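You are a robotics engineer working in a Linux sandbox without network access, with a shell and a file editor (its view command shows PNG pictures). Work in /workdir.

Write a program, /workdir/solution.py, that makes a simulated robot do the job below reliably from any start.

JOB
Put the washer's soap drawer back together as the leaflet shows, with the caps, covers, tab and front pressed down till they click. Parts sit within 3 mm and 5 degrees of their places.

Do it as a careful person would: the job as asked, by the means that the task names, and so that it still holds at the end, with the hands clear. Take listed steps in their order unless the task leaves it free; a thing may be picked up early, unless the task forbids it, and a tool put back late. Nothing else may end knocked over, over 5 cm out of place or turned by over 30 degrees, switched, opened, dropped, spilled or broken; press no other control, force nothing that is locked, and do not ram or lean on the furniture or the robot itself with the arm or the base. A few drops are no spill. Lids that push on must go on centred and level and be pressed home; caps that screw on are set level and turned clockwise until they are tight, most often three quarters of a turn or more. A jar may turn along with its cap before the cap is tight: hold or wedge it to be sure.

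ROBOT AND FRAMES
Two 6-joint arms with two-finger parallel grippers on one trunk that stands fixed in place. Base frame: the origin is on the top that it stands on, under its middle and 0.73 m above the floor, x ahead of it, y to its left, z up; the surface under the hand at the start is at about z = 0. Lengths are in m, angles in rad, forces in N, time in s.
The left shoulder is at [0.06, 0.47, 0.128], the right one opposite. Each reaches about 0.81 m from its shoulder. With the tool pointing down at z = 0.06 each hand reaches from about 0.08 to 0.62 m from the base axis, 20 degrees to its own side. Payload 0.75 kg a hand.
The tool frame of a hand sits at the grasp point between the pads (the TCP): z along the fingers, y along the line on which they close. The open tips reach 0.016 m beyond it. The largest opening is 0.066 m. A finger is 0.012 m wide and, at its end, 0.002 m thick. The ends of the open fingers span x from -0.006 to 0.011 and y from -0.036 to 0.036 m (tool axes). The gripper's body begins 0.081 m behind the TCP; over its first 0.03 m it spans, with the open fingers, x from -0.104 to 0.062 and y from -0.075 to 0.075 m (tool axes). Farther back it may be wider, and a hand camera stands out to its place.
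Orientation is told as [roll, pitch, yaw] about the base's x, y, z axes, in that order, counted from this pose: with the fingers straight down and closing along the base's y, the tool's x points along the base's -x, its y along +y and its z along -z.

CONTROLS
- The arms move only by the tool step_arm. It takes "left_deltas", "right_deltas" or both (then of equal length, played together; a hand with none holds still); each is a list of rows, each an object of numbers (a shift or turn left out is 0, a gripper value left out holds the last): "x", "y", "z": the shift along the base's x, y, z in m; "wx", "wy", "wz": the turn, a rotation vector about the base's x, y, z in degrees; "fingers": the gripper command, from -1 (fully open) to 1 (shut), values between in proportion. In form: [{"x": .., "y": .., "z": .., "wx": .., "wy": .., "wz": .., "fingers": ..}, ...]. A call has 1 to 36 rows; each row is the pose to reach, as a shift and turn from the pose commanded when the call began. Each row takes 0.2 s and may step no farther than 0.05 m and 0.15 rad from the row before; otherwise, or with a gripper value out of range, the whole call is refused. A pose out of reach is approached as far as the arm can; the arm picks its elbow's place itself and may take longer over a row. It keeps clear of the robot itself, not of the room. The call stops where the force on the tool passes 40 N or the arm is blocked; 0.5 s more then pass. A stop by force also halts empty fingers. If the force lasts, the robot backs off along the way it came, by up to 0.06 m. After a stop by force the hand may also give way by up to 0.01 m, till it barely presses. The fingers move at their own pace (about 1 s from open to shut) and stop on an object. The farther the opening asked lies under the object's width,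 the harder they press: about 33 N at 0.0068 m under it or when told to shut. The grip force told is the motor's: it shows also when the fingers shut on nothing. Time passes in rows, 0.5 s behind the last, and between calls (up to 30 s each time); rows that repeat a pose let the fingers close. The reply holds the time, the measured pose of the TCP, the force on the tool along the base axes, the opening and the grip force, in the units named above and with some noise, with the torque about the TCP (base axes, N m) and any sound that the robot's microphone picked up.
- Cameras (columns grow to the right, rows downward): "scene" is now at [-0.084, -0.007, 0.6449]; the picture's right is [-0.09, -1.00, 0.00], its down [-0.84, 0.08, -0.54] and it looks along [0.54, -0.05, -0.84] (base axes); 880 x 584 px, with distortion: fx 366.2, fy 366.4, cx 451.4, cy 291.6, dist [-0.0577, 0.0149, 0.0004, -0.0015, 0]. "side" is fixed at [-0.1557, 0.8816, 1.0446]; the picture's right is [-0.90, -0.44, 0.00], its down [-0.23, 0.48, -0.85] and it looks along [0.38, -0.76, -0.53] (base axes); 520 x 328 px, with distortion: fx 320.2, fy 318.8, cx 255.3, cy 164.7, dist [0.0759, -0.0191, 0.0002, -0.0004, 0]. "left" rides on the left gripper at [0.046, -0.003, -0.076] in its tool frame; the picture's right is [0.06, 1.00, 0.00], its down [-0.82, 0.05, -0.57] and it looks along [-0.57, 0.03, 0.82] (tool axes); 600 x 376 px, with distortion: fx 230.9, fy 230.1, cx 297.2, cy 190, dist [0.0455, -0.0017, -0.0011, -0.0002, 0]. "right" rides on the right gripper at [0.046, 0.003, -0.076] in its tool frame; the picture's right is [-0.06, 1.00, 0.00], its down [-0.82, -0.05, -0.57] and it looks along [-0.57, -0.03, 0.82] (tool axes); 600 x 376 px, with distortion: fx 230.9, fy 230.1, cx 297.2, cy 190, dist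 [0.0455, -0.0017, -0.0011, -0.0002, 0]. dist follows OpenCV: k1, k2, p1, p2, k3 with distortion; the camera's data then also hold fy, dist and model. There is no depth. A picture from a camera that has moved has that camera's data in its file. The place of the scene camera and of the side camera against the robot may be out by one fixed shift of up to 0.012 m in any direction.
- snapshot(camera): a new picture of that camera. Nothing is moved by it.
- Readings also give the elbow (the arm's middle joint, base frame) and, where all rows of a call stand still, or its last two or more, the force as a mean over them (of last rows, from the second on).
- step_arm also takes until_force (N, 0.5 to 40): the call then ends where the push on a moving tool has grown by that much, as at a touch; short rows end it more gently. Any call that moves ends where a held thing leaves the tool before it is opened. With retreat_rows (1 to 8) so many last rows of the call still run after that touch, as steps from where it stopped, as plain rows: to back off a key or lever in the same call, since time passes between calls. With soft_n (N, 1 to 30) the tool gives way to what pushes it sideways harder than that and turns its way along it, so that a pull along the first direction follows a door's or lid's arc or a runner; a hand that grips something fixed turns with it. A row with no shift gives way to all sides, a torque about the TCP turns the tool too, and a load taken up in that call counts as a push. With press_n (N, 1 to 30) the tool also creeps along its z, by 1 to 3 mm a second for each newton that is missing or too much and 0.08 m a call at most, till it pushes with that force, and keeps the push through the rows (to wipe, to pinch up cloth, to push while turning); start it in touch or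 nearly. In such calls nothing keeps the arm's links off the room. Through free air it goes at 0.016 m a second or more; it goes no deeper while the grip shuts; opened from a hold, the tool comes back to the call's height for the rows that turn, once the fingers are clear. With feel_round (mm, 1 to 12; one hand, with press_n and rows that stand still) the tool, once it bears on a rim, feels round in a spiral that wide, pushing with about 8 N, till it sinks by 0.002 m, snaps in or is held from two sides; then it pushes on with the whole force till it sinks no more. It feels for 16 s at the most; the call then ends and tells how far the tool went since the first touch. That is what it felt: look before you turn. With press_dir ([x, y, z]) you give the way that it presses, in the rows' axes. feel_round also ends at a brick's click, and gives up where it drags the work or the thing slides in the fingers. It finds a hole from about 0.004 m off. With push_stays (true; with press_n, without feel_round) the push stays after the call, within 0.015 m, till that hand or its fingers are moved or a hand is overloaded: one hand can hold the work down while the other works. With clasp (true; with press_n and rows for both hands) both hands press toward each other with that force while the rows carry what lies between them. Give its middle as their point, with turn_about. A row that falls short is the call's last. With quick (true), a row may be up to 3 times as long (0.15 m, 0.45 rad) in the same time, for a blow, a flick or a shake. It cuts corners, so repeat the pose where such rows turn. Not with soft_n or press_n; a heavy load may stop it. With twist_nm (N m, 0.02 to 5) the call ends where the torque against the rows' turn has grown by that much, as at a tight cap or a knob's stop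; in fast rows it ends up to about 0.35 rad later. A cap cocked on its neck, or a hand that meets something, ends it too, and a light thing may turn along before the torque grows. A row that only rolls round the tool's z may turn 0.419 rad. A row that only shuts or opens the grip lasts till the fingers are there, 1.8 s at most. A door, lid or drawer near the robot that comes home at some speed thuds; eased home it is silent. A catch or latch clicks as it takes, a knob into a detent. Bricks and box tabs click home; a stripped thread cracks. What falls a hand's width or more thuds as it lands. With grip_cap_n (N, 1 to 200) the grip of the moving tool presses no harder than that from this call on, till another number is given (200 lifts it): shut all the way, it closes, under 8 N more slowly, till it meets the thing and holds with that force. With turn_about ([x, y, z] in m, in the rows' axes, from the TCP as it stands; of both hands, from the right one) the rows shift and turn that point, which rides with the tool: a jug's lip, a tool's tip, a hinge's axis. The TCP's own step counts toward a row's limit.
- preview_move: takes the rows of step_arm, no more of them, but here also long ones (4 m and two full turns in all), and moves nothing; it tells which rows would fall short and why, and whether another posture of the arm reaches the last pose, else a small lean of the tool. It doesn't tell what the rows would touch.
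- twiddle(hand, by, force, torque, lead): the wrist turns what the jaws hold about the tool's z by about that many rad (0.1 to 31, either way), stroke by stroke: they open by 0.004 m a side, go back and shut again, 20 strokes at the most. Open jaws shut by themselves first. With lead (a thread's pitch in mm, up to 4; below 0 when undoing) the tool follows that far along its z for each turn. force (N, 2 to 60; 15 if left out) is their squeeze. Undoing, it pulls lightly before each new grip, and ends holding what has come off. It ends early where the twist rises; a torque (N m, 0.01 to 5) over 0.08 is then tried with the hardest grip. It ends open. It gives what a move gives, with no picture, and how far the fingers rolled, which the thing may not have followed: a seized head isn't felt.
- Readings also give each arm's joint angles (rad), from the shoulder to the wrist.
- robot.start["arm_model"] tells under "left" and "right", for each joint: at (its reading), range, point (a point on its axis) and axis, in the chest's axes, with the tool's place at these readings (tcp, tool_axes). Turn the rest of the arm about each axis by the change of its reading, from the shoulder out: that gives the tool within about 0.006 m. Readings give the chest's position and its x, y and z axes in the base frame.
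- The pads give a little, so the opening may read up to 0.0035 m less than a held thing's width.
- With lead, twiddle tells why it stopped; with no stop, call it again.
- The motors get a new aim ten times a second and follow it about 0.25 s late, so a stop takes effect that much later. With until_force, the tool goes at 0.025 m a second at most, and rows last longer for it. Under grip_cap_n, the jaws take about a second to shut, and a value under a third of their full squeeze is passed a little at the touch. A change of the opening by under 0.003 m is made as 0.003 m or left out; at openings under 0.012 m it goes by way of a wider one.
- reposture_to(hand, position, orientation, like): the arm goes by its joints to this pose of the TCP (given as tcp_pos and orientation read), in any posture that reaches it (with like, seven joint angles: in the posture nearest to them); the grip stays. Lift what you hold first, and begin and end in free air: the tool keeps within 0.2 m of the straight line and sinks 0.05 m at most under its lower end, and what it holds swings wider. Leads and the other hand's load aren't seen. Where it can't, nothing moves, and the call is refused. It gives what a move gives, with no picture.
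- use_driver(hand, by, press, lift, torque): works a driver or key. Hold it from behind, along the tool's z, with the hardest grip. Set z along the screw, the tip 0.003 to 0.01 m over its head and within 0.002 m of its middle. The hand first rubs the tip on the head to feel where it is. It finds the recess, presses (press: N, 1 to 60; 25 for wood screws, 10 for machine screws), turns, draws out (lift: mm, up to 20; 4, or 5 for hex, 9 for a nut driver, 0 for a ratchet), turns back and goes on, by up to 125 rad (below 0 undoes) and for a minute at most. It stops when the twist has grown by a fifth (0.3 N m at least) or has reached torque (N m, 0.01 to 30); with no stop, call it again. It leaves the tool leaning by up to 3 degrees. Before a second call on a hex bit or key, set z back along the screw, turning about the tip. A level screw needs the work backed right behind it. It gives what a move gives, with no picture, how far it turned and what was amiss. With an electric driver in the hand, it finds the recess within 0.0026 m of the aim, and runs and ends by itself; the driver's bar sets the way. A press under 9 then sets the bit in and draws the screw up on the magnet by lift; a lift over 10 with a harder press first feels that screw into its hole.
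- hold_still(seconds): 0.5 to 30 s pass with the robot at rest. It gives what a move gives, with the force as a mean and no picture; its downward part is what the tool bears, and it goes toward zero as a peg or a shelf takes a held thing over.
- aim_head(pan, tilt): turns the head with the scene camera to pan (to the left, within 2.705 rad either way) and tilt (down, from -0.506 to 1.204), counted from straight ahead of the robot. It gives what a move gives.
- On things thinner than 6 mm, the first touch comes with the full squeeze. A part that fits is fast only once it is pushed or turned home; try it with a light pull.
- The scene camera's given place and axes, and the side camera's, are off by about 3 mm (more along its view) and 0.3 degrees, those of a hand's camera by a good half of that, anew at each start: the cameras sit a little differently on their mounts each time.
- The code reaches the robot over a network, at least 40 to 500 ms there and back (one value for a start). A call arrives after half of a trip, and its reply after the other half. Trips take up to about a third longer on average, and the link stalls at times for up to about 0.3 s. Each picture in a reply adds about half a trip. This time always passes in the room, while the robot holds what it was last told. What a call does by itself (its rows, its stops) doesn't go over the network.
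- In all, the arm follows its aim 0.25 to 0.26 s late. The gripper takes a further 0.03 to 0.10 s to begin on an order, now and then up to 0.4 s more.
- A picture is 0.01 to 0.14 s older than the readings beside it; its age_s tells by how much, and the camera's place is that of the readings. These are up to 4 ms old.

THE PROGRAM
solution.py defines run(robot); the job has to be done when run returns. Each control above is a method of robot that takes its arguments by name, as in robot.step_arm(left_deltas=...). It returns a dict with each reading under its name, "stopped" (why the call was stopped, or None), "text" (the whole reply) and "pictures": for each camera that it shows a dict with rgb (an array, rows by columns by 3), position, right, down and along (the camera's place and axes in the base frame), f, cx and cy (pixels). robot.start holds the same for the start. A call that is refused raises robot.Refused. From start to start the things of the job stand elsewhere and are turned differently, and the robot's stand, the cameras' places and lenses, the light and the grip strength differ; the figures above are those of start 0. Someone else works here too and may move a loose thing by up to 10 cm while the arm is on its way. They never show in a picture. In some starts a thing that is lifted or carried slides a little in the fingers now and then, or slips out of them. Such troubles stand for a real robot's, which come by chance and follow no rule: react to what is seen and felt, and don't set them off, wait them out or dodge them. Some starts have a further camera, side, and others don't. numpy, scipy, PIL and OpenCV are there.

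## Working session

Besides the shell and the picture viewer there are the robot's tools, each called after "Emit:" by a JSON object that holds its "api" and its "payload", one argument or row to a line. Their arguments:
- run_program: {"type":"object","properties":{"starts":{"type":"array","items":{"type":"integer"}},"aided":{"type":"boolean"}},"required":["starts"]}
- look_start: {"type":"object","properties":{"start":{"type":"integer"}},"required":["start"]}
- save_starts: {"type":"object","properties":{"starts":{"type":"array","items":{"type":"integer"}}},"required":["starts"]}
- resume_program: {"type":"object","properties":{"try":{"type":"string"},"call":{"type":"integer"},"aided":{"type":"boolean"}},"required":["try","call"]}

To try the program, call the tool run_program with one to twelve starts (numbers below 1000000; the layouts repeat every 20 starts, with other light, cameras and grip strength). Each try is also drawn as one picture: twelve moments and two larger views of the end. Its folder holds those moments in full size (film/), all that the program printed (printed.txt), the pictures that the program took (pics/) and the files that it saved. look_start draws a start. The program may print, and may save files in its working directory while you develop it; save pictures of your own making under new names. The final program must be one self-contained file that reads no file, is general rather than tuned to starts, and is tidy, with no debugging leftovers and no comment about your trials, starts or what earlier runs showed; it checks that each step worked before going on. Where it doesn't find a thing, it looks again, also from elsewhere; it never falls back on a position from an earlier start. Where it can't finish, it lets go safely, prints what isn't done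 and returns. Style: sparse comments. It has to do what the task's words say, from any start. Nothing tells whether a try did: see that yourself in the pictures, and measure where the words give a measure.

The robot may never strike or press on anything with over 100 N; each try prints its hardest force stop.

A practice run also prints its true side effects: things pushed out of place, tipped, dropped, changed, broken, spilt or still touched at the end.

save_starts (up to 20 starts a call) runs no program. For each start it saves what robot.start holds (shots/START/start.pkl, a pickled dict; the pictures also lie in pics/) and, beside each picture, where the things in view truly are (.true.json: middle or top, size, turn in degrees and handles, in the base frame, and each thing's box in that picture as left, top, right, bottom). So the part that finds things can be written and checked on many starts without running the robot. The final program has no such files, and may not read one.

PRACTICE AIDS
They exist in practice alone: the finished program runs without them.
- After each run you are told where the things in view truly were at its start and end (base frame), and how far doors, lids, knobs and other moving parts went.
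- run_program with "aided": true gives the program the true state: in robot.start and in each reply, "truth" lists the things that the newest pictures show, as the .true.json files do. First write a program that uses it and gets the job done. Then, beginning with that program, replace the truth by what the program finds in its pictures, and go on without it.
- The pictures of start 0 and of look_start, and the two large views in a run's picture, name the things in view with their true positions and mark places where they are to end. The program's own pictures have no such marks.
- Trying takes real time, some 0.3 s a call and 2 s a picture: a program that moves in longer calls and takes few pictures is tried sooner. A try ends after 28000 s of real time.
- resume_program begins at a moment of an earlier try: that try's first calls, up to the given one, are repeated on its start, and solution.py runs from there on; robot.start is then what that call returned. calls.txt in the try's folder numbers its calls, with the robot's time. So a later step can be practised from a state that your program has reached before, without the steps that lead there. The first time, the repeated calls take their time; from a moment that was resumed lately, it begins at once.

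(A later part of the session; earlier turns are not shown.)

```bash
cd /workdir; cat dev/src/1_*.py dev/src/2_*.py dev/src/3_*.py
```

```text
"""Puts a washer's soap drawer together in the order of its leaflet.

Every part is found and tracked by fitting its edges in the pictures. One filter joins these fits and learns
how far the arms' readings are out. While one hand sets a part in, the other hand's camera watches from the side.
"""
import itertools

import cv2
import numpy as np
from scipy.linalg import block_diag
from scipy.spatial.transform import Rotation

MM, DEG = 0.001, np.pi / 180
X, Y, Z = np.eye(3)


class Trouble(Exception):
    """A step did not work out."""


# ---------------------------------------------------------------- poses

def pose(p=(0, 0, 0), R=np.eye(3)):
    T = np.eye(4)
    T[:3, :3], T[:3, 3] = R, p
    return T


def inv(T):
    return pose(-T[:3, :3].T @ T[:3, 3], T[:3, :3].T)


def skew(v):
    return np.array([[0, -v[2], v[1]], [v[2], 0, -v[0]], [-v[1], v[0], 0]])


def turn(v):
    angle = np.sqrt(np.dot(v, v)) + 1e-12
    K = skew(v) / angle
    return np.eye(3) + np.sin(angle) * K + (1 - np.cos(angle)) * K @ K


def turn_of(R):
    return Rotation.from_matrix(R[:3, :3]).as_rotvec()


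def twist(d):
    return pose(d[:3], turn(d[3:6]))


def twist_of(T):
    return np.r_[T[:3, 3], turn_of(T)]


def adjoint(T):
    R = T[:3, :3]
    return np.block([[R, skew(T[:3, 3]) @ R], [np.zeros((3, 3)), R]])


def apply(T, P):
    return np.asarray(P) @ T[:3, :3].T + T[:3, 3]


def norm(v):
    return np.linalg.norm(v, axis=-1)


def unit(v):
    return v / (norm(v)[..., None] + 1e-12)


def shifted(T, d):
    return pose(T[:3, 3] + d, T[:3, :3])


def yaw_of(T):
    return np.arctan2(T[1, 0] - T[0, 1], T[0, 0] + T[1, 1])


def angle_between(a, b):
    return np.arccos(np.clip(unit(a) @ unit(b), -1, 1))


def righting(a, b):
    """The least turn that takes direction a to direction b."""
    return turn(unit(np.cross(a, b)) * angle_between(a, b))


def variances(shift, angle):
    return np.diag(np.r_[np.ones(3) * shift * MM, np.ones(3) * angle * DEG] ** 2)


def spread(T, pivot, shift, angle):
    """Covariance, in the axes of pose T, of shifts (mm) along and turns (degrees) about the base's axes at pivot."""
    M = adjoint(inv(T) @ pose(pivot))
    return M @ variances(shift, angle) @ M.T


# ---------------------------------------------------------------- shapes

class Shape:
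    """Boxes (x0, x1, y0, y1, z0, z1, bevel), upright rods (x, y, radius, z0, z1, bevel) and holes, in mm.

    hue is (angle, half width, least saturation) for a coloured thing; a grey one has at most the saturation tint.
    Edges below floor or within a circle of corners are too unsharp to be used.
    """

    def __init__(self, boxes=(), rods=(), holes=(), step=2.5, hue=None, tint=0.3, pale=False, floor=-1, corners=()):
        self.boxes = np.array(boxes, float).reshape(-1, 7) * MM
        self.rods = np.array(rods, float).reshape(-1, 6) * MM
        self.hue, self.tint, self.pale, self.step = hue, tint, pale, step * MM
        rows = [self.box_edges(b) for b in self.boxes]
        for x, y, r, z0, z1, bevel in self.rods:
            rows += [self.ring(x, y, r, z1, bevel, 1, 1), self.ring(x, y, r, z0, bevel, -1, 1)]
        E = np.vstack(rows)
        self.points = E[:, :3]
        self.centre = (self.points.min(0) + self.points.max(0)) / 2
        self.size = np.ptp(self.points, axis=0)
        aside = 0.3 * MM * (E[:, 3:6] - E[:, 6:9])
        keep = (self.distance(E[:, :3] + aside) > 0) & (self.distance(E[:, :3] - aside) > 0) & (E[:, 2] > floor * MM)
        for x, y, r in corners:
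            keep &= norm(E[:, :2] / MM - (x, y)) > r
        self.edges = np.vstack([E[keep]] + [self.ring(x * MM, 0, r * MM, z * MM, 0, 1, -1) for x, r, z in holes])
        self.is_hole = np.arange(len(self.edges)) >= keep.sum()

    def box_edges(self, b):
        """Rows of point, the normals of its two faces, and bevel."""
        span, rows = b[:6].reshape(3, 2), []
        for (d, i, j), si, sj in itertools.product(((0, 2, 1), (1, 2, 0), (2, 0, 1)), (0, 1), (0, 1)):
            length = span[d, 1] - span[d, 0] - 2 * b[6]
            n = max(1, int(length / self.step))
            E = np.zeros((n, 10))
            E[:, d] = span[d, 0] + b[6] + (np.arange(n) + 0.5) / n * length
            E[:, i], E[:, j] = span[i, si], span[j, sj]
            E[:, 3 + i], E[:, 6 + j], E[:, 9] = 2 * si - 1, 2 * sj - 1, b[6]
            rows.append(E)
        return np.vstack(rows)

    def ring(self, x, y, r, z, bevel, up, out):
        a = np.linspace(0, 2 * np.pi, max(16, int(2 * np.pi * r / self.step)), endpoint=False)
        E = np.zeros((len(a), 10))
        E[:, 0], E[:, 1], E[:, 2] = x + r * np.cos(a), y + r * np.sin(a), z
        E[:, 5], E[:, 6], E[:, 7], E[:, 9] = up, out * np.cos(a), out * np.sin(a), bevel
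        return E

    def distance(self, P):
        """How far points are outside the shape; below zero inside."""
        b, c, P = self.boxes, self.rods, P[:, None]
        boxes = np.maximum(b[:, 0:6:2] - P, P - b[:, 1:6:2])
        rods = np.stack([norm(P[..., :2] - c[:, :2]) - c[:, 2], np.maximum(c[:, 3] - P[..., 2], P[..., 2] - c[:, 4])], 2)
        return np.hstack([norm(np.maximum(d, 0)) + np.minimum(d.max(2), 0) for d in (boxes, rods)]).min(1)

    def hides(self, eye, P, grow):
        """Which of the points P lie behind the shape, seen from eye."""
        d = P - eye
        d = np.where(abs(d) < 1e-9, 1e-9, d)
        g = grow - self.boxes[:, 6:] * 0.3 * (grow < 0)
        t0, t1 = (self.boxes[:, 0:6:2] - g - eye) / d[:, None], (self.boxes[:, 1:6:2] + g - eye) / d[:, None]
        near, far = np.minimum(t0, t1).max(2), np.maximum(t0, t1).min(2)
        hit = ((near < far) & (near < 1) & (far > 0)).any(1)
        for x, y, r, z0, z1, bevel in self.rods:
            g = grow - bevel * 0.3 * (grow < 0)
            e = eye[:2] - (x, y)
            a, b = (d[:, :2] ** 2).sum(1), d[:, :2] @ e
            root = b * b - a * (e @ e - (r + g) ** 2)
            s = np.sqrt(np.maximum(root, 0))
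            t0, t1 = (z0 - g - eye[2]) / d[:, 2], (z1 + g - eye[2]) / d[:, 2]
            near, far = np.maximum((-b - s) / a, np.minimum(t0, t1)), np.minimum((s - b) / a, np.maximum(t0, t1))
            hit |= (root > 0) & (near < far) & (near < 1) & (far > 0)
        return hit

    def contour(self, eye, thin=1):
        """The edge points seen from eye, their directions and outward normals, and which are outline or top."""
        E, hole = self.edges[::thin], self.is_hole[::thin]
        P, A, B, r = E[:, :3], E[:, 3:6], E[:, 6:9], E[:, 9:]
        D, V = np.cross(A, B), unit(eye - P)
        sees_a, sees_b = (A * V).sum(1) > 0, (B * V).sum(1) > 0
        outline = sees_a != sees_b
        N = unit(np.cross(D, V))
        N *= np.sign((N * np.where(outline[:, None], A + B, B)).sum(1))[:, None]
        Q = P + r * (np.where(outline[:, None], N, (A + B) * np.sqrt(0.5)) - A - B)
        sharp = outline | sees_a & (r[:, 0] < 1.05 * MM)
        rows = [(Q, D, N, outline, sees_a & (A[:, 2] > 0.5), hole, sharp)]
        for (x, y, radius, z0, z1, bevel), side in itertools.product(self.rods, (-1, 1)):
            e = eye[:2] - (x, y)
            a = np.arctan2(e[1], e[0]) + side * np.arccos(radius / max(norm(e), radius))
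            z = np.linspace(z0 + bevel, z1 - bevel, 14)[1:-1:thin]
            n, yes = np.tile([np.cos(a), np.sin(a), 0], (len(z), 1)), np.ones(len(z), bool)
            rows.append((n * radius + (x, y, 0) + np.outer(z, Z), n * 0 + Z, n, yes, ~yes, ~yes,
                         yes & (norm(e) > 1.5 * radius)))
        Q, D, N, outline, top, hole, ok = (np.concatenate(c) for c in zip(*rows))
        ok[ok] = ~self.hides(eye, Q[ok], -0.15 * MM)
        Q, D, N, outline, top, hole = (c[ok] for c in (Q, D, N, outline, top, hole))
        if self.hue:
            outline &= hole | ~self.hides(eye, 3 * (Q + 1.2 * MM * N) - 2 * eye, -0.15 * MM)
        return Q, D, N, outline, top


def tube(x0, x1, y0, y1, z0, z1, wall, bevel=0.0):
    return [(x0, x0 + wall, y0, y1, z0, z1, bevel), (x1 - wall, x1, y0, y1, z0, z1, bevel),
            (x0, x1, y0, y0 + wall, z0, z1, bevel), (x0, x1, y1 - wall, y1, z0, z1, bevel)]


def tub_shape():
    boxes = tube(-104, 116, -92, 92, 0, 58, 2.8) + tube(53.8, 82.8, -11.5, 11.5, 0, 54.6, 3)
    boxes += [(-103, 115, -91, 91, 0, 3, 0), (-2.9, 0, -30, 30, 0, 57.8, 0), (27.1, 30, -91, -30, 0, 57.8, 0)]
    for side, slot in ((1, 58.15), (-1, 81.25)):
        boxes += [(-103, 115, *sorted((side * 28.75, side * 31.65)), 0, 57.9, 0)]
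        boxes += tube(-116, -102.2, *sorted((side * 41.6, side * 68.6)), 0, 46.2, 2)
        for x, (y0, y1) in itertools.product((slot - 5.4, slot + 2.8), ((30, 36.6), (84.3, 91))):
            boxes += [(x, x + 2.6, *sorted((side * y0, side * y1)), 0, 52.8, 0.3)]
    boxes += [(-4.6, -1.8, y0, y1, 0, 30, 0.3) for y0, y1 in ((30, 36.6), (84.3, 91))]
    rods = [(x, y, 4.5, 0, 41, 1.5) for x, y in POSTS]
    return Shape(boxes, rods, pale=True, floor=12, corners=[(x, y, 6) for x in (-102, 116) for y in (-92, 92)])


def cover_shape(length, hue):
    x = length / 2
    boxes = [(-x, x, -29.5, 29.5, 8, 10, 0), (2 - x, x - 2, -27.5, 27.5, 0, 8.5, 0), (-3, 25, -6, 6, 6, 26, 2)]
    return Shape(boxes, holes=[(25 - x, 15, 10)], hue=hue)


def cup_shape():
    boxes = tube(-47.5, 47.5, -28, 28, 0, 44, 2.6, 0.8) + [(35.5, 47.5, -13, 13, 30, 74, 2), (-46, 46, -27, 27, 0, 2, 0)]
    return Shape(boxes, [(-12.1, 0, 4, 0, 34, 0.8)], floor=4, corners=[(x, y, 6) for x in (-47, 47) for y in (-28, 28)])


def panel_shape():
    boxes = [(-12.1, 1.9, -100, 100, 0, 82, 3), (-12.5, -11, -60, 60, 13, 33, 0)]
    boxes += [box for y in (-65, 45) for box in ((1, 12, y, y + 20, 52, 58, 0.5), (7, 12, y, y + 20, 26, 57, 0.5))]
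    return Shape(boxes, step=3, tint=0.55)


POSTS = ((-29.6, 0), (0.45, -60.4))


# ---------------------------------------------------------------- pictures

def camera_pose(picture):
    u, _, vt = np.linalg.svd(np.array([picture["right"], picture["down"], picture["along"]]).T)
    return pose(picture["position"], u @ vt)


class View:
    """A picture taken from pose T; free marks the pixels that the hands do not cover."""

    def __init__(self, picture, T, balance=1.0):
        self.T = T
        self.image = cv2.GaussianBlur(np.float32(picture["rgb"] * balance), (0, 0), 0.6)
        self.f = np.array([picture["f"], picture.get("fy", picture["f"])])
        self.c = np.array([picture["cx"], picture["cy"]])
        self.dist = np.array(picture.get("dist", [0] * 5), float)
        self.free = np.zeros(self.image.shape[:2], np.uint8)
        self.free[4:-4, 4:-4] = 1

    def project(self, P):
        """The pixels of points given in the camera's axes."""
        z = np.maximum(P[..., 2], 0.005)
        x, y = P[..., 0] / z, P[..., 1] / z
        k1, k2, p1, p2, _ = self.dist.tolist()
        r = np.minimum(x * x + y * y, 3.0)
        k = 1 + r * (k1 + k2 * r) + 2 * (p1 * y + p2 * x)
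        return np.stack([x * k + p2 * r, y * k + p1 * r], -1) * self.f + self.c

    def pixels(self, P):
        return self.project(apply(inv(self.T), P))

    def on_plane(self, uv, z):
        K = np.array([[self.f[0], 0, self.c[0]], [0, self.f[1], self.c[1]], [0, 0, 1]])
        xy = cv2.undistortPoints(np.array(uv, float).reshape(-1, 1, 2), K, self.dist).reshape(-1, 2)
        d = np.c_[xy, np.ones(len(xy))] @ self.T[:3, :3].T
        return self.T[:3, 3] + d * ((z - self.T[2, 3]) / np.minimum(d[:, 2], -1e-3))[:, None]

    def index(self, uv):
        h, w = self.free.shape
        return np.clip(uv[..., 1] + 0.5, 0, h - 1).astype(int), np.clip(uv[..., 0] + 0.5, 0, w - 1).astype(int)

    def sees(self, uv):
        return self.free[self.index(uv)] > 0

    def sample(self, uv):
        uv = np.float32(uv)
        return cv2.remap(self.image, uv[..., 0], uv[..., 1], cv2.INTER_LINEAR, borderMode=cv2.BORDER_REPLICATE)

    def cover(self, P):
        """Takes the hull of the points P out of use."""
        P = apply(inv(self.T), P)
        if (P[:, 2] > 0.01).sum() > 2:
            hull = cv2.convexHull(np.int32(np.clip(self.project(P[P[:, 2] > 0.01]), -5000, 5000)))
            cv2.fillConvexPoly(self.free, hull, 0)
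            cv2.polylines(self.free, [hull], True, 0, 6)


def colour_match(rgb, shape):
    """How well colours suit a shape, from 0 to 1."""
    hsv = cv2.cvtColor(np.ascontiguousarray(rgb, np.float32), cv2.COLOR_RGB2HSV)
    if not shape.hue:
        return np.clip((shape.tint - hsv[..., 1]) / 0.1, 0, 1)
    angle, width, least = shape.hue
    off = abs((hsv[..., 0] - angle + 180) % 360 - 180)
    return np.clip((width - off) / 10 + 0.5, 0, 1) * np.clip((hsv[..., 1] - least) / 0.12 + 0.5, 0, 1)


def edge_candidates(view, shape, uv, n, outline, top, reach, most=5):
    """Places and strengths of the likeliest edges along each normal n."""
    s = np.arange(-reach - 3, reach + 3.01, 0.5)
    line, side = uv[:, None] + s[:, None] * n[:, None], n[:, None, ::-1] * (1, -1)
    c = (view.sample(line) + view.sample(line + side) + view.sample(line - side)) / 3
    step = c[:, 7:-5] - c[:, 5:-7]
    g = norm(step) / np.sqrt(3)
    w = g / (g + 4 + 0.05 * c[:, 6:-6].mean(2))
    m = colour_match(c, shape)
    if shape.hue:
        inner, outer = np.maximum(m[:, 2:-10], m[:, :-12]), np.minimum(m[:, 10:-2], m[:, 12:])
        w *= inner * np.where(outline[:, None], 1 - 0.75 * outer, 0.7 * outer)
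    else:
        w *= m[:, 3:-9] * np.where(shape.pale & top[:, None] & (step.sum(2) > 0), 0.25, 1)
    a, b, e = g[:, :-2], g[:, 1:-1], g[:, 2:]
    w = w[:, 1:-1] * ((b > a) & (b >= e))
    at = s[7:-7] + 0.25 * (a - e) / np.minimum(a - 2 * b + e, -1e-6)
    best = np.argsort(-w, axis=1)[:, :most]
    at, w = np.take_along_axis(at, best, 1), np.take_along_axis(w, best, 1)
    at = np.where(w > 0, at, 0)
    return at, w ** 2 * view.sees(uv[:, None] + at[..., None] * n[:, None])


def trace(view, shape, T, others=(), thin=1):
    """A shape's visible edge points: pixels, normals, outline and top flags, and how they move with its pose."""
    C = inv(view.T) @ T
    Q, D, N, outline, top = shape.contour(inv(C)[:3, 3], thin)
    P = apply(C, Q)
    uv = view.project(P)
    ok = view.sees(uv) & (P[:, 2] > 0.02)
    for other, place in others:
        O = inv(place) @ view.T
        ok[ok] = ~other.hides(O[:3, 3], apply(O, P[ok] * 0.98), 0.7 * MM)
    Q, D, N, outline, top, P, uv = (a[ok] for a in (Q, D, N, outline, top, P, uv))
    G = np.stack([view.project(P + 1e-5 * axis) - uv for axis in C[:3, :3].T], 2) / 1e-5
    n = unit(np.einsum("nij,nj->ni", G, D))[:, ::-1] * (1, -1)
    J = np.einsum("ni,nij->nj", n, G)
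    sign = np.sign((J * N).sum(1))[:, None]
    return uv, n * sign, outline, top, np.c_[J * sign, np.cross(Q, J * sign), outline | top]


def settle(J, at, w, info, offset, d, widths):
    """Soft assignment of edges under a shrinking window, from several seeds d at once."""
    JJ = (J[:, :, None] * J[:, None]).reshape(len(J), -1)
    for width in widths:
        r = np.float32(at - (d @ J.T)[..., None])
        p = w * np.exp(r * r * np.float32(-0.5 / width ** 2))
        total = p.sum(2)
        scale = 0.15 / width ** 2 / (total + 0.08)
        H = ((total * scale) @ JJ).reshape(-1, *info.shape) + info
        d = d + np.linalg.solve(H, (((p * r).sum(2) * scale) @ J - (d + offset) @ info)[..., None])[..., 0]
    support = 0.15 * np.log1p(total / 0.08).sum(1)
    return d, support, support - 0.5 * ((d + offset) @ info * (d + offset)).sum(1), H


class Fit:
    """A pose with its covariance, the number and share of edge points found, and their support."""

    def __init__(self, T, cov=None, count=0, share=0.0, support=0.0, score=-np.inf):
        self.T, self.cov, self.count, self.share, self.support, self.score = T, cov, count, share, support, score


def fit(view, shape, T0, cov, others=()):
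    """The pose near T0 (covariance cov, in its own axes) at which a shape best suits the picture.

    A seventh unknown lets all edges swell or shrink with the camera's blur.
    """
    cov = block_diag(cov, 0.3 ** 2)
    info, best, starts = np.linalg.inv(cov), Fit(T0), [T0]
    uv, n, outline, top, J = trace(view, shape, T0, others, 1 + len(shape.edges) // 700)
    if len(J) < 8:
        return best
    reach = int(min(40, 3 * np.sqrt(np.percentile((J @ cov * J).sum(1), 80))))
    if reach > 5:
        at, w = edge_candidates(view, shape, uv, n, outline, top, reach)
        d = np.random.default_rng(0).normal(size=(20 + 2 * reach, 7)) @ np.linalg.cholesky(cov).T
        d *= np.minimum(1, 0.8 * reach / np.percentile(abs(d @ J.T), 80, axis=1))[:, None]
        d[0] = 0
        d, _, score, _ = settle(J, at, w, info, 0, d, np.repeat([min(5, reach / 3), min(4, reach / 3), 2.5, 2, 1.5, 1.2], 2))
        picks = []
        for e in d[np.argsort(-score)]:
            if len(picks) < 3 and all(np.sqrt(np.mean((J @ (e - p)) ** 2)) > 1.5 for p in picks):
                picks.append(e)
        starts = [T0 @ twist(e) for e in picks]
    for T in starts:
        for span, widths in ((6, [2.5, 2, 2, 1.5, 1.5, 1, 1]), (3, [1, 1, 0.7, 0.7, 0.7])):
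            uv, n, outline, top, J = trace(view, shape, T, others)
            if len(J) < 8:
                break
            at, w = edge_candidates(view, shape, uv, n, outline, top, span)
            d, support, score, H = settle(J, at, w, info, np.r_[twist_of(inv(T0) @ T), 0], np.zeros((1, 7)), widths)
            T = T @ twist(d[0])
        else:
            found = ((abs(at - (J @ d[0])[:, None]) < 1.0) & (w > 0.1)).any(1)
            share = found[outline].sum() / max(outline.sum(), 8) if shape.hue else found.mean()
            if score[0] > best.score:
                best = Fit(T, np.linalg.inv(H[0])[:6, :6], found.sum(), share, support[0], score[0])
    return best


def edge_maps(view, shape, match, slack):
    """For eight directions, how strong an edge lies near each pixel."""
    image = match[..., None] * 100 if shape.hue else view.image
    gx, gy = (cv2.Sobel(image, cv2.CV_32F, *d).reshape(image.shape) / 4 for d in ((1, 0), (0, 1)))
    xx, yy, xy = (gx * gx).mean(2), (gy * gy).mean(2), (gx * gy).mean(2)
    g, direction = np.sqrt(xx + yy), np.arctan2(2 * xy, xx - yy)
    strength = g / (g + (40 if shape.hue else 6 + 0.08 * image.mean(2))) * view.free
    maps = [cv2.dilate(strength * np.float32(np.cos(direction - k * np.pi / 4).clip(0) ** 2), np.ones((3, 3)))
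            for k in range(8)]
    return np.array([cv2.GaussianBlur(m, (0, 0), slack) for m in maps])


def search(view, shape, rests, allowed, most=6):
    """Likely poses of a shape, resting in one of the given turns anywhere that allowed(points) lets it."""
    match = colour_match(view.image, shape)
    body = cv2.erode(np.uint8(match > 0.5) & view.free, np.ones((3, 3)))
    pixels = np.argwhere(body)[:, ::-1]
    length = max(shape.size)
    cell = np.clip(length / 35, 0.003, 0.008)
    found, maps = [], None
    for rest in rests if len(pixels) else ():
        height = np.ptp(shape.points @ rest[2]) / 2 + 0.004
        spots = view.on_plane(pixels, height)
        spots = np.unique(np.round(spots[allowed(spots), :2] / cell), axis=0) * cell
        spots = np.c_[spots, np.full(len(spots), height)]
        if not len(spots):
            continue
        far = norm(spots.mean(0) - view.T[:3, 3])
        if maps is None:
            maps = edge_maps(view, shape, match, 0.5 * cell * view.f[0] / far)
        tiles = np.unique(np.floor(spots / (0.25 * far)), axis=0, return_inverse=True)[1].ravel()
        radius = np.hypot(*((shape.points - shape.centre) @ rest[:2].T).T).max()
        for yaw in np.linspace(0, 2 * np.pi, int(np.clip(np.pi * radius / cell, 16, 72)), endpoint=False):
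            R = turn(yaw * Z) @ rest
            for tile in range(tiles.max() + 1):
                here = spots[tiles == tile]
                eye = (view.T[:3, 3] - here.mean(0)) @ R + shape.centre
                Q, D, _, outline, _ = shape.contour(eye, 1 + len(shape.edges) // 250)
                Q, D = ((a[outline] if shape.hue else a) @ R.T for a in (Q - shape.centre, D))
                along = view.pixels(here.mean(0) + Q + MM * D) - view.pixels(here.mean(0) + Q)
                bins = np.round(np.arctan2(along[:, 0], -along[:, 1]) / (np.pi / 8)).astype(int) % 8
                at = view.index(view.pixels(here[:, None] + Q))
                score = maps[(bins, *at)].sum(1) / np.sqrt(view.free[at].sum(1) + 0.3 * len(Q) + 1) / np.sqrt(len(Q) + 1)
                found += [(score[i], pose(here[i] - R @ shape.centre, R)) for i in np.argsort(-score)[:2]]
    picks, probes = [], shape.centre + (np.eye(3) - 1 / 3) * shape.size * (1 if len(shape.boxes) else Z)
    for _, T in sorted(found, key=lambda f: -f[0]):
        if all(norm(apply(T, probes) - apply(other, probes)).max() > 2.5 * cell for other in picks):
            picks.append(T)
            if len(picks) == most:
                break
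    return picks
```

```bash
cd /workdir; cat dev/src/4_*.py dev/src/5_*.py
```

```text
# ---------------------------------------------------------------- things

UPRIGHT = np.eye(3)


def tipped(axis, *degrees):
    return [turn(a * DEG * axis) for a in degrees]


class Thing:
    """A shape with its ways of lying and, once found, its pose T: in the base frame, or in its holder's tool frame.

    spins counts the turns about its z that look alike. A part has a seat (mm) in its host and begins to enter it at
    the height travel above that. It has grips (point, closing axis, width, cost) and points to be pressed on.
    """

    def __init__(self, name, shape, rests=(UPRIGHT,), spins=1, host=None, seat=(0, 0, 0), travel=0, grips=(),
                 presses=(), stands=True):
        self.name, self.shape, self.rests, self.spins, self.host, self.stands = name, shape, rests, spins, host, stands
        self.seat, self.travel = pose(np.array(seat) * MM), travel * MM
        self.grips = [(np.array(point) * MM, axis, width * MM, cost) for point, axis, width, cost in grips]
        self.presses = np.array(presses).reshape(-1, 3) * MM
        self.round = not len(shape.boxes)
        self.T = self.holder = self.span = None
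        self.seated = self.done = False

    def place(self):
        return self.holder.tool() @ self.T if self.holder else self.T

    def middle(self):
        return apply(self.place(), self.shape.centre)

    def spun(self, T):
        return [T @ pose(R=turn(2 * np.pi * k / self.spins * Z)) for k in range(self.spins)]

    def misfit(self, T, goal):
        """How far (m) and by what angle the poses T and goal differ, spins aside."""
        angle = angle_between(T[:3, 2], goal[:3, 2]) if self.round else min(norm(turn_of(inv(T) @ G)) for G in self.spun(goal))
        return norm(apply(T, self.shape.centre) - apply(goal, self.shape.centre)), angle


def cap(name, radius, height, hue, host, seat, travel):
    grips = [((0, 0, height - 13), Y, 2 * radius, 0)]
    return Thing(name, Shape(rods=[(0, 0, radius, 0, height, 1.5)], hue=hue, step=2), [UPRIGHT] + tipped(Y, 90), 24,
                 host, seat, travel, grips, [(0, 0, height)])


def cover(name, length, hue, tub, y):
    return Thing(name, cover_shape(length, hue), host=tub, seat=(length / 2 - 102, y, 50), travel=8,
                 grips=[((9, 0, 17), Y, 12, 0)], presses=[(4, 0, 26)])


def gate(name, tub, x, y):
    shape = Shape([(-2, 2, -28, 28, 0, 52, 0), (-6, 6, -12, 12, 51, 72, 1.5)], hue=(266, 24, 0.25))
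    return Thing(name, shape, [UPRIGHT] + tipped(Y, 86), 2, tub, (x, y, 3), 55,
                 [((0, 0, 61), X, 12, 0), ((0, 0, 63), Y, 24, 1)], stands=False)


def make_things():
    """The tub, the leaflet, and the parts step by step."""
    tub = Thing("tub", tub_shape())
    leaflet = Thing("leaflet", Shape([(0, 3, -210, 210, 0, 290, 0)], step=8, pale=True), tipped(Y, 24))
    cup = Thing("liquid cup", cup_shape(), [UPRIGHT] + tipped(X, 90, -90), 1, tub, (-52.9, 60.4, 3), 55,
                [((41.5, 0, 62), Y, 26, 0), ((41.5, 0, 62), X, 12, 1)])
    tab_shape = Shape([(-21, 21, -14, 14, 14, 28, 2.5), (-11, 11, -8, 8, 0, 15, 0.5)], hue=(24, 14, 0.62), step=2)
    tab = Thing("release tab", tab_shape, [UPRIGHT] + tipped(X, 90, 180), 2, tub, (68.3, 0, 40.6), 14,
                [((0, 0, 20), Y, 28, 0), ((0, 0, 20), X, 42, 1)], [(0, 0, 28)])
    panel = Thing("front panel", panel_shape(), tipped(Y, 0, 90, -90, 20, -20, 40, -40, 65, -65), 1, tub, (-118.5, 0, 0), 22,
                  [((-5.1, 0, 70), X, 14, 0)], [(-5.1, 0, 82)])
    teal, yellow, blue, green = (180, 16, 0.25), (50, 14, 0.35), (210, 16, 0.42), (125, 35, 0.25)
    steps = [[cap(f"long cap ({column})", 10, 42, teal, tub, (*post, 3), 38) for column, post in zip(("bleach", "softener"), POSTS)],
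             [cover("softener cover", 130, blue, tub, -60.4), cover("bleach cover", 100, green, tub, 0)],
             [gate("right gate", tub, 81.25, -60.4), gate("left gate", tub, 58.15, 60.4), cup],
             [tab, cap("short cap", 9, 36, yellow, cup, (-12.1, 0, 2.5), 31.5)],
             [panel]]
    return tub, leaflet, steps


# ---------------------------------------------------------------- arms

JOINTS = [0, 1, 3, 4, 5, 6]
DOWN = np.diag([-1.0, 1, -1])
OPEN = 0.066
PAD = np.array([2.5, 0, 11.5]) * MM
TIP = np.array([2.5, 0, 15.5]) * MM
# A finger's cross-sections: x from and to, y from and to (beyond half the opening), at z.
BLADE = np.array([(-3, 8, 0, 2.5, 15.5), (-13, 22, 4, 19.5, -42)]) * MM
ROOT = np.array([(-13, 24, 5, 42, -54), (-15, 24, 5, 42, -70)]) * MM
BODY = np.array([(-104, 62, -75, 75, -81), (-104, 62, -75, 75, -111)]) * MM
LENS = np.array([(36, 62, -13, 13, -70), (36, 62, -13, 13, -81)]) * MM


def tapered(sections, levels, across):
    """Points on the solid between two cross-sections."""
    return np.array([(x, y, z) for x0, x1, y0, y1, z in np.linspace(*sections, levels)
                     for x in np.linspace(x0, x1, across[0]) for y in np.linspace(y0, y1, across[1])])


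FINGER_POINTS = tapered(BLADE, 13, (3, 2)), tapered(ROOT, 2, (2, 3))
BODY_POINTS = tapered(BODY, 2, (6, 6)), tapered(LENS, 2, (2, 2))


def hand_solids(width):
    fingers = [(P + width / 2 * Y) * (1, side, 1) for side in (1, -1) for P in FINGER_POINTS]
    return fingers + list(BODY_POINTS)


def pointing(p, yaw, tilt=0.0):
    """A tool pose whose fingers lean out toward yaw."""
    return pose(p, turn(yaw * Z) @ turn(-tilt * Y) @ DOWN)


class Arm:
    """Moves a hand to true poses, allowing for its readings' errors and for the play that friction leaves."""

    def __init__(self, robot, name, side):
        self.robot, self.name, self.side = robot, name, side
        start, model = robot.start, robot.start["arm_model"][name]
        chest = np.array(start["chest position"])
        self.at, self.limits = np.array(model["at"])[JOINTS], np.array(model["range"])[JOINTS]
        self.axes, self.pivots = unit(np.array(model["axis"], float)[JOINTS]), np.array(model["point"])[JOINTS] + chest
        u, _, vt = np.linalg.svd(np.array(model["tool_axes"]).T)
        self.home = pose(np.array(model["tcp"]) + chest, u @ vt)
        self.shoulder = self.pivots[1]
        self.errors, self.span = np.zeros(18), None  # of the joints, of the camera's mount, and the tool's sway
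        self.read(start)
        self.command = self.forward(self.q)[0]
        self.mount = inv(self.command) @ camera_pose(start["pictures"][name])
        self.seen_at, self.balance, self.held = self.q, None, None
        self.band = np.array([[0, 4], [5, 12], [-14, 9], [-1, 2], [5, 2], [4, 5]]) * 0.001  # middle, half width
        self.band_cov = np.array([np.diag([(w + 0.003) ** 2, (0.4 * w + 0.001) ** 2]) for w in self.band[:, 1]])
        self.rest = pointing((0.33, side * 0.47, 0.19), 0)

    def read(self, reply):
        R = Rotation.from_euler("xyz", reply[f"{self.name}_orientation"]).as_matrix() @ DOWN
        self.q = self.inverse(pose(reply[f"{self.name}_tcp_pos"], R), np.array(reply[f"{self.name}_joint angles"])[JOINTS])
        self.width = reply[f"{self.name}_gripper_width"]
        self.force = np.array(reply[f"{self.name}_contact_force"])

    def forward(self, q):
        """The tool's pose, its Jacobian and the joints' places."""
        T, axes, pivots = np.eye(4), [], []
        for axis, pivot, angle in zip(self.axes, self.pivots, q - self.at):
            axes.append(T[:3, :3] @ axis)
            pivots.append(apply(T, pivot))
            R = turn(axis * angle)
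            T = T @ pose(pivot - R @ pivot, R)
        T, axes, pivots = T @ self.home, np.array(axes), np.array(pivots)
        return T, np.vstack([np.cross(axes, T[:3, 3] - pivots).T, axes.T]), pivots

    def inverse(self, T, q):
        for _ in range(30):
            F, J, _ = self.forward(q)
            miss = np.r_[T[:3, 3] - F[:3, 3], turn_of(T[:3, :3] @ F[:3, :3].T)]
            step = np.linalg.solve(J.T @ J + 1e-7 * np.eye(6), J.T @ miss)
            q = q + step / max(1, abs(step).max() / 0.5)
            if abs(step).max() < 1e-3:
                break
        return q

    def tool(self):
        return self.forward(self.q + self.errors[:6])[0] @ twist(self.errors[12:])

    def camera(self):
        return self.tool() @ self.mount @ twist(self.errors[6:12])

    def joints_for(self, T, near):
        return self.inverse(T @ inv(twist(self.errors[12:])), near + self.errors[:6]) - self.errors[:6]

    def stretch(self, T):
        return norm(apply(T, -0.2 * Z) - self.shoulder)

    def heading(self, T):
        """The tool's yaw, counted the way round that its wrist can turn, and the direction that the arm points in."""
        out = apply(T, -0.2 * Z) - self.shoulder
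        ahead = np.arctan2(out[1], out[0])
        yaw = yaw_of(righting(T[:3, 2], -Z) @ T[:3, :3] @ DOWN)
        return ahead + (yaw - ahead + np.pi) % (2 * np.pi) - np.pi, ahead

    def between(self, A, B, shares):
        """Poses on the way from A to B, drawn in where they would be out of reach."""
        a, b, poses = self.heading(A)[0], self.heading(B)[0], []
        for s in shares:
            R = righting(-Z, A[:3, 2] * (1 - s) + B[:3, 2] * s) @ turn((a + (b - a) * s) * Z) @ DOWN
            T = pose(A[:3, 3] * (1 - s) + B[:3, 3] * s, R)
            out = apply(T, -0.2 * Z) - self.shoulder
            excess = norm(out[:2]) - np.sqrt(max(0.59 ** 2 - out[2] ** 2, 0))
            poses.append(shifted(T, -max(excess, 0) * unit(out * (1, 1, 0))))
        return poses

    def can_reach(self, T):
        yaw, ahead = self.heading(T)
        if not 0.24 < self.stretch(T) < 0.584 or abs(yaw - ahead) > 2.8:
            return False
        q = self.at
        for step in self.between(self.home, T, (0.25, 0.5, 0.75, 1)):
            q = self.joints_for(step, q)
        return bool(np.all((q > self.limits[:, 0] + 0.12) & (q < self.limits[:, 1] - 0.12))) and q[4] > 0.25

    def spheres(self, T):
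        """Middles and radii of balls round the hand, wrist and forearm with the tool at T."""
        hand = apply(T, np.vstack(hand_solids(OPEN))[::2])
        wrist = apply(T, -0.2 * Z)
        links = np.vstack([np.linspace(apply(T, -0.12 * Z), wrist, 3), np.linspace(wrist, self.shoulder + 0.3 * Z, 12)])
        return np.vstack([hand, links]), np.r_[np.full(len(hand), 0.008), np.full(len(links), 0.045)]

    def send(self, commands, width=None):
        """Plays commanded poses, in as many calls as they need; gives what the robot said."""
        poses = [self.command]
        for T in commands:
            A = poses[-1]
            d, w = T[:3, 3] - A[:3, 3], turn_of(T[:3, :3] @ A[:3, :3].T)
            n = int(max(norm(d) / 0.048, norm(w) / 0.145)) + 1
            poses += [pose(A[:3, 3] + d * k / n, turn(w * k / n) @ A[:3, :3]) for k in range(1, n + 1)]
        grip = {} if width is None else {"fingers": float(np.clip(1 - 2 * width / OPEN, -1, 1))}
        text = ""
        for first in range(1, len(poses), 36):
            batch, A = poses[first:first + 36], self.command
            steps = [np.r_[T[:3, 3] - A[:3, 3], turn_of(T[:3, :3] @ A[:3, :3].T) / DEG].tolist() for T in batch]
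            rows = [dict(zip(("x", "y", "z", "wx", "wy", "wz"), step), **grip) for step in steps]
            reply = self.robot.step_arm(**{f"{self.name}_deltas": rows})
            self.read(reply)
            self.command, self.stopped, text = batch[-1], reply["stopped"], text + reply["text"]
            if self.stopped:
                self.command = self.forward(self.q)[0]
                break
        return text

    def follow(self, poses, width=None, free=True):
        """Leads each joint by its play through the poses. In free air the play is learnt, and centred at the end."""
        q, lead, commands = self.q, np.zeros(6), []
        middle, half = self.band.T
        for T in poses:
            last, q = q, self.joints_for(T, q)
            lead = np.clip(lead + (q - last) / 0.0006, -1, 1)
            aim = q + middle + lead * half
            commands.append(self.forward(aim)[0])
        begun = self.q
        text = self.send(commands + commands[-1:] * 2 + [self.forward(q + middle)[0]] * free, width)
        if free and not self.stopped:
            for j in np.flatnonzero(abs(lead) == 1):
                h = np.array([1, lead[j]])
                P = self.band_cov[j] + np.diag([1, 0.2]) * (half[j] * min(norm(q - begun) + 0.1, 1) * 0.4) ** 2
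                gain = P @ h / (h @ P @ h + 0.001 ** 2)
                self.band[j] += gain * np.clip(aim[j] - self.q[j] - h @ self.band[j], -0.012, 0.012)
                self.band_cov[j] = P - np.outer(gain, h @ P)
            self.band[:, 1] = np.clip(self.band[:, 1], 0.001, 0.025)
        return text

    def line(self, A, B, step=0.04):
        turning = abs(self.heading(B)[0] - self.heading(A)[0]) + angle_between(A[:3, 2], B[:3, 2])
        n = int(1.25 * max(norm(B[:3, 3] - A[:3, 3]) / step, turning / 0.125) + 1.9)
        s = np.linspace(0, 1, n + 1)[1:]
        return self.between(A, B, s - 0.25 * np.sin(2 * np.pi * s) / (2 * np.pi) * (1 + 2 * (step < 0.02)))

    def move(self, T, width=None, step=0.04, free=True):
        return self.follow(self.line(self.tool(), T, step), width, free)

    def settle(self, T, tolerance, point=PAD):
        """Corrects until a point of the tool is where the pose T would have it."""
        for _ in range(6):
            now = self.tool()
            if norm(apply(now, point) - apply(T, point)) < tolerance and norm(turn_of(inv(now) @ T)) < 18 * tolerance:
                return
            self.move(T, step=0.01)

    def set_fingers(self, width):
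        rows = int(abs(width - self.width) / OPEN * 5) + 2
        return self.send([self.command] * rows, width)
```

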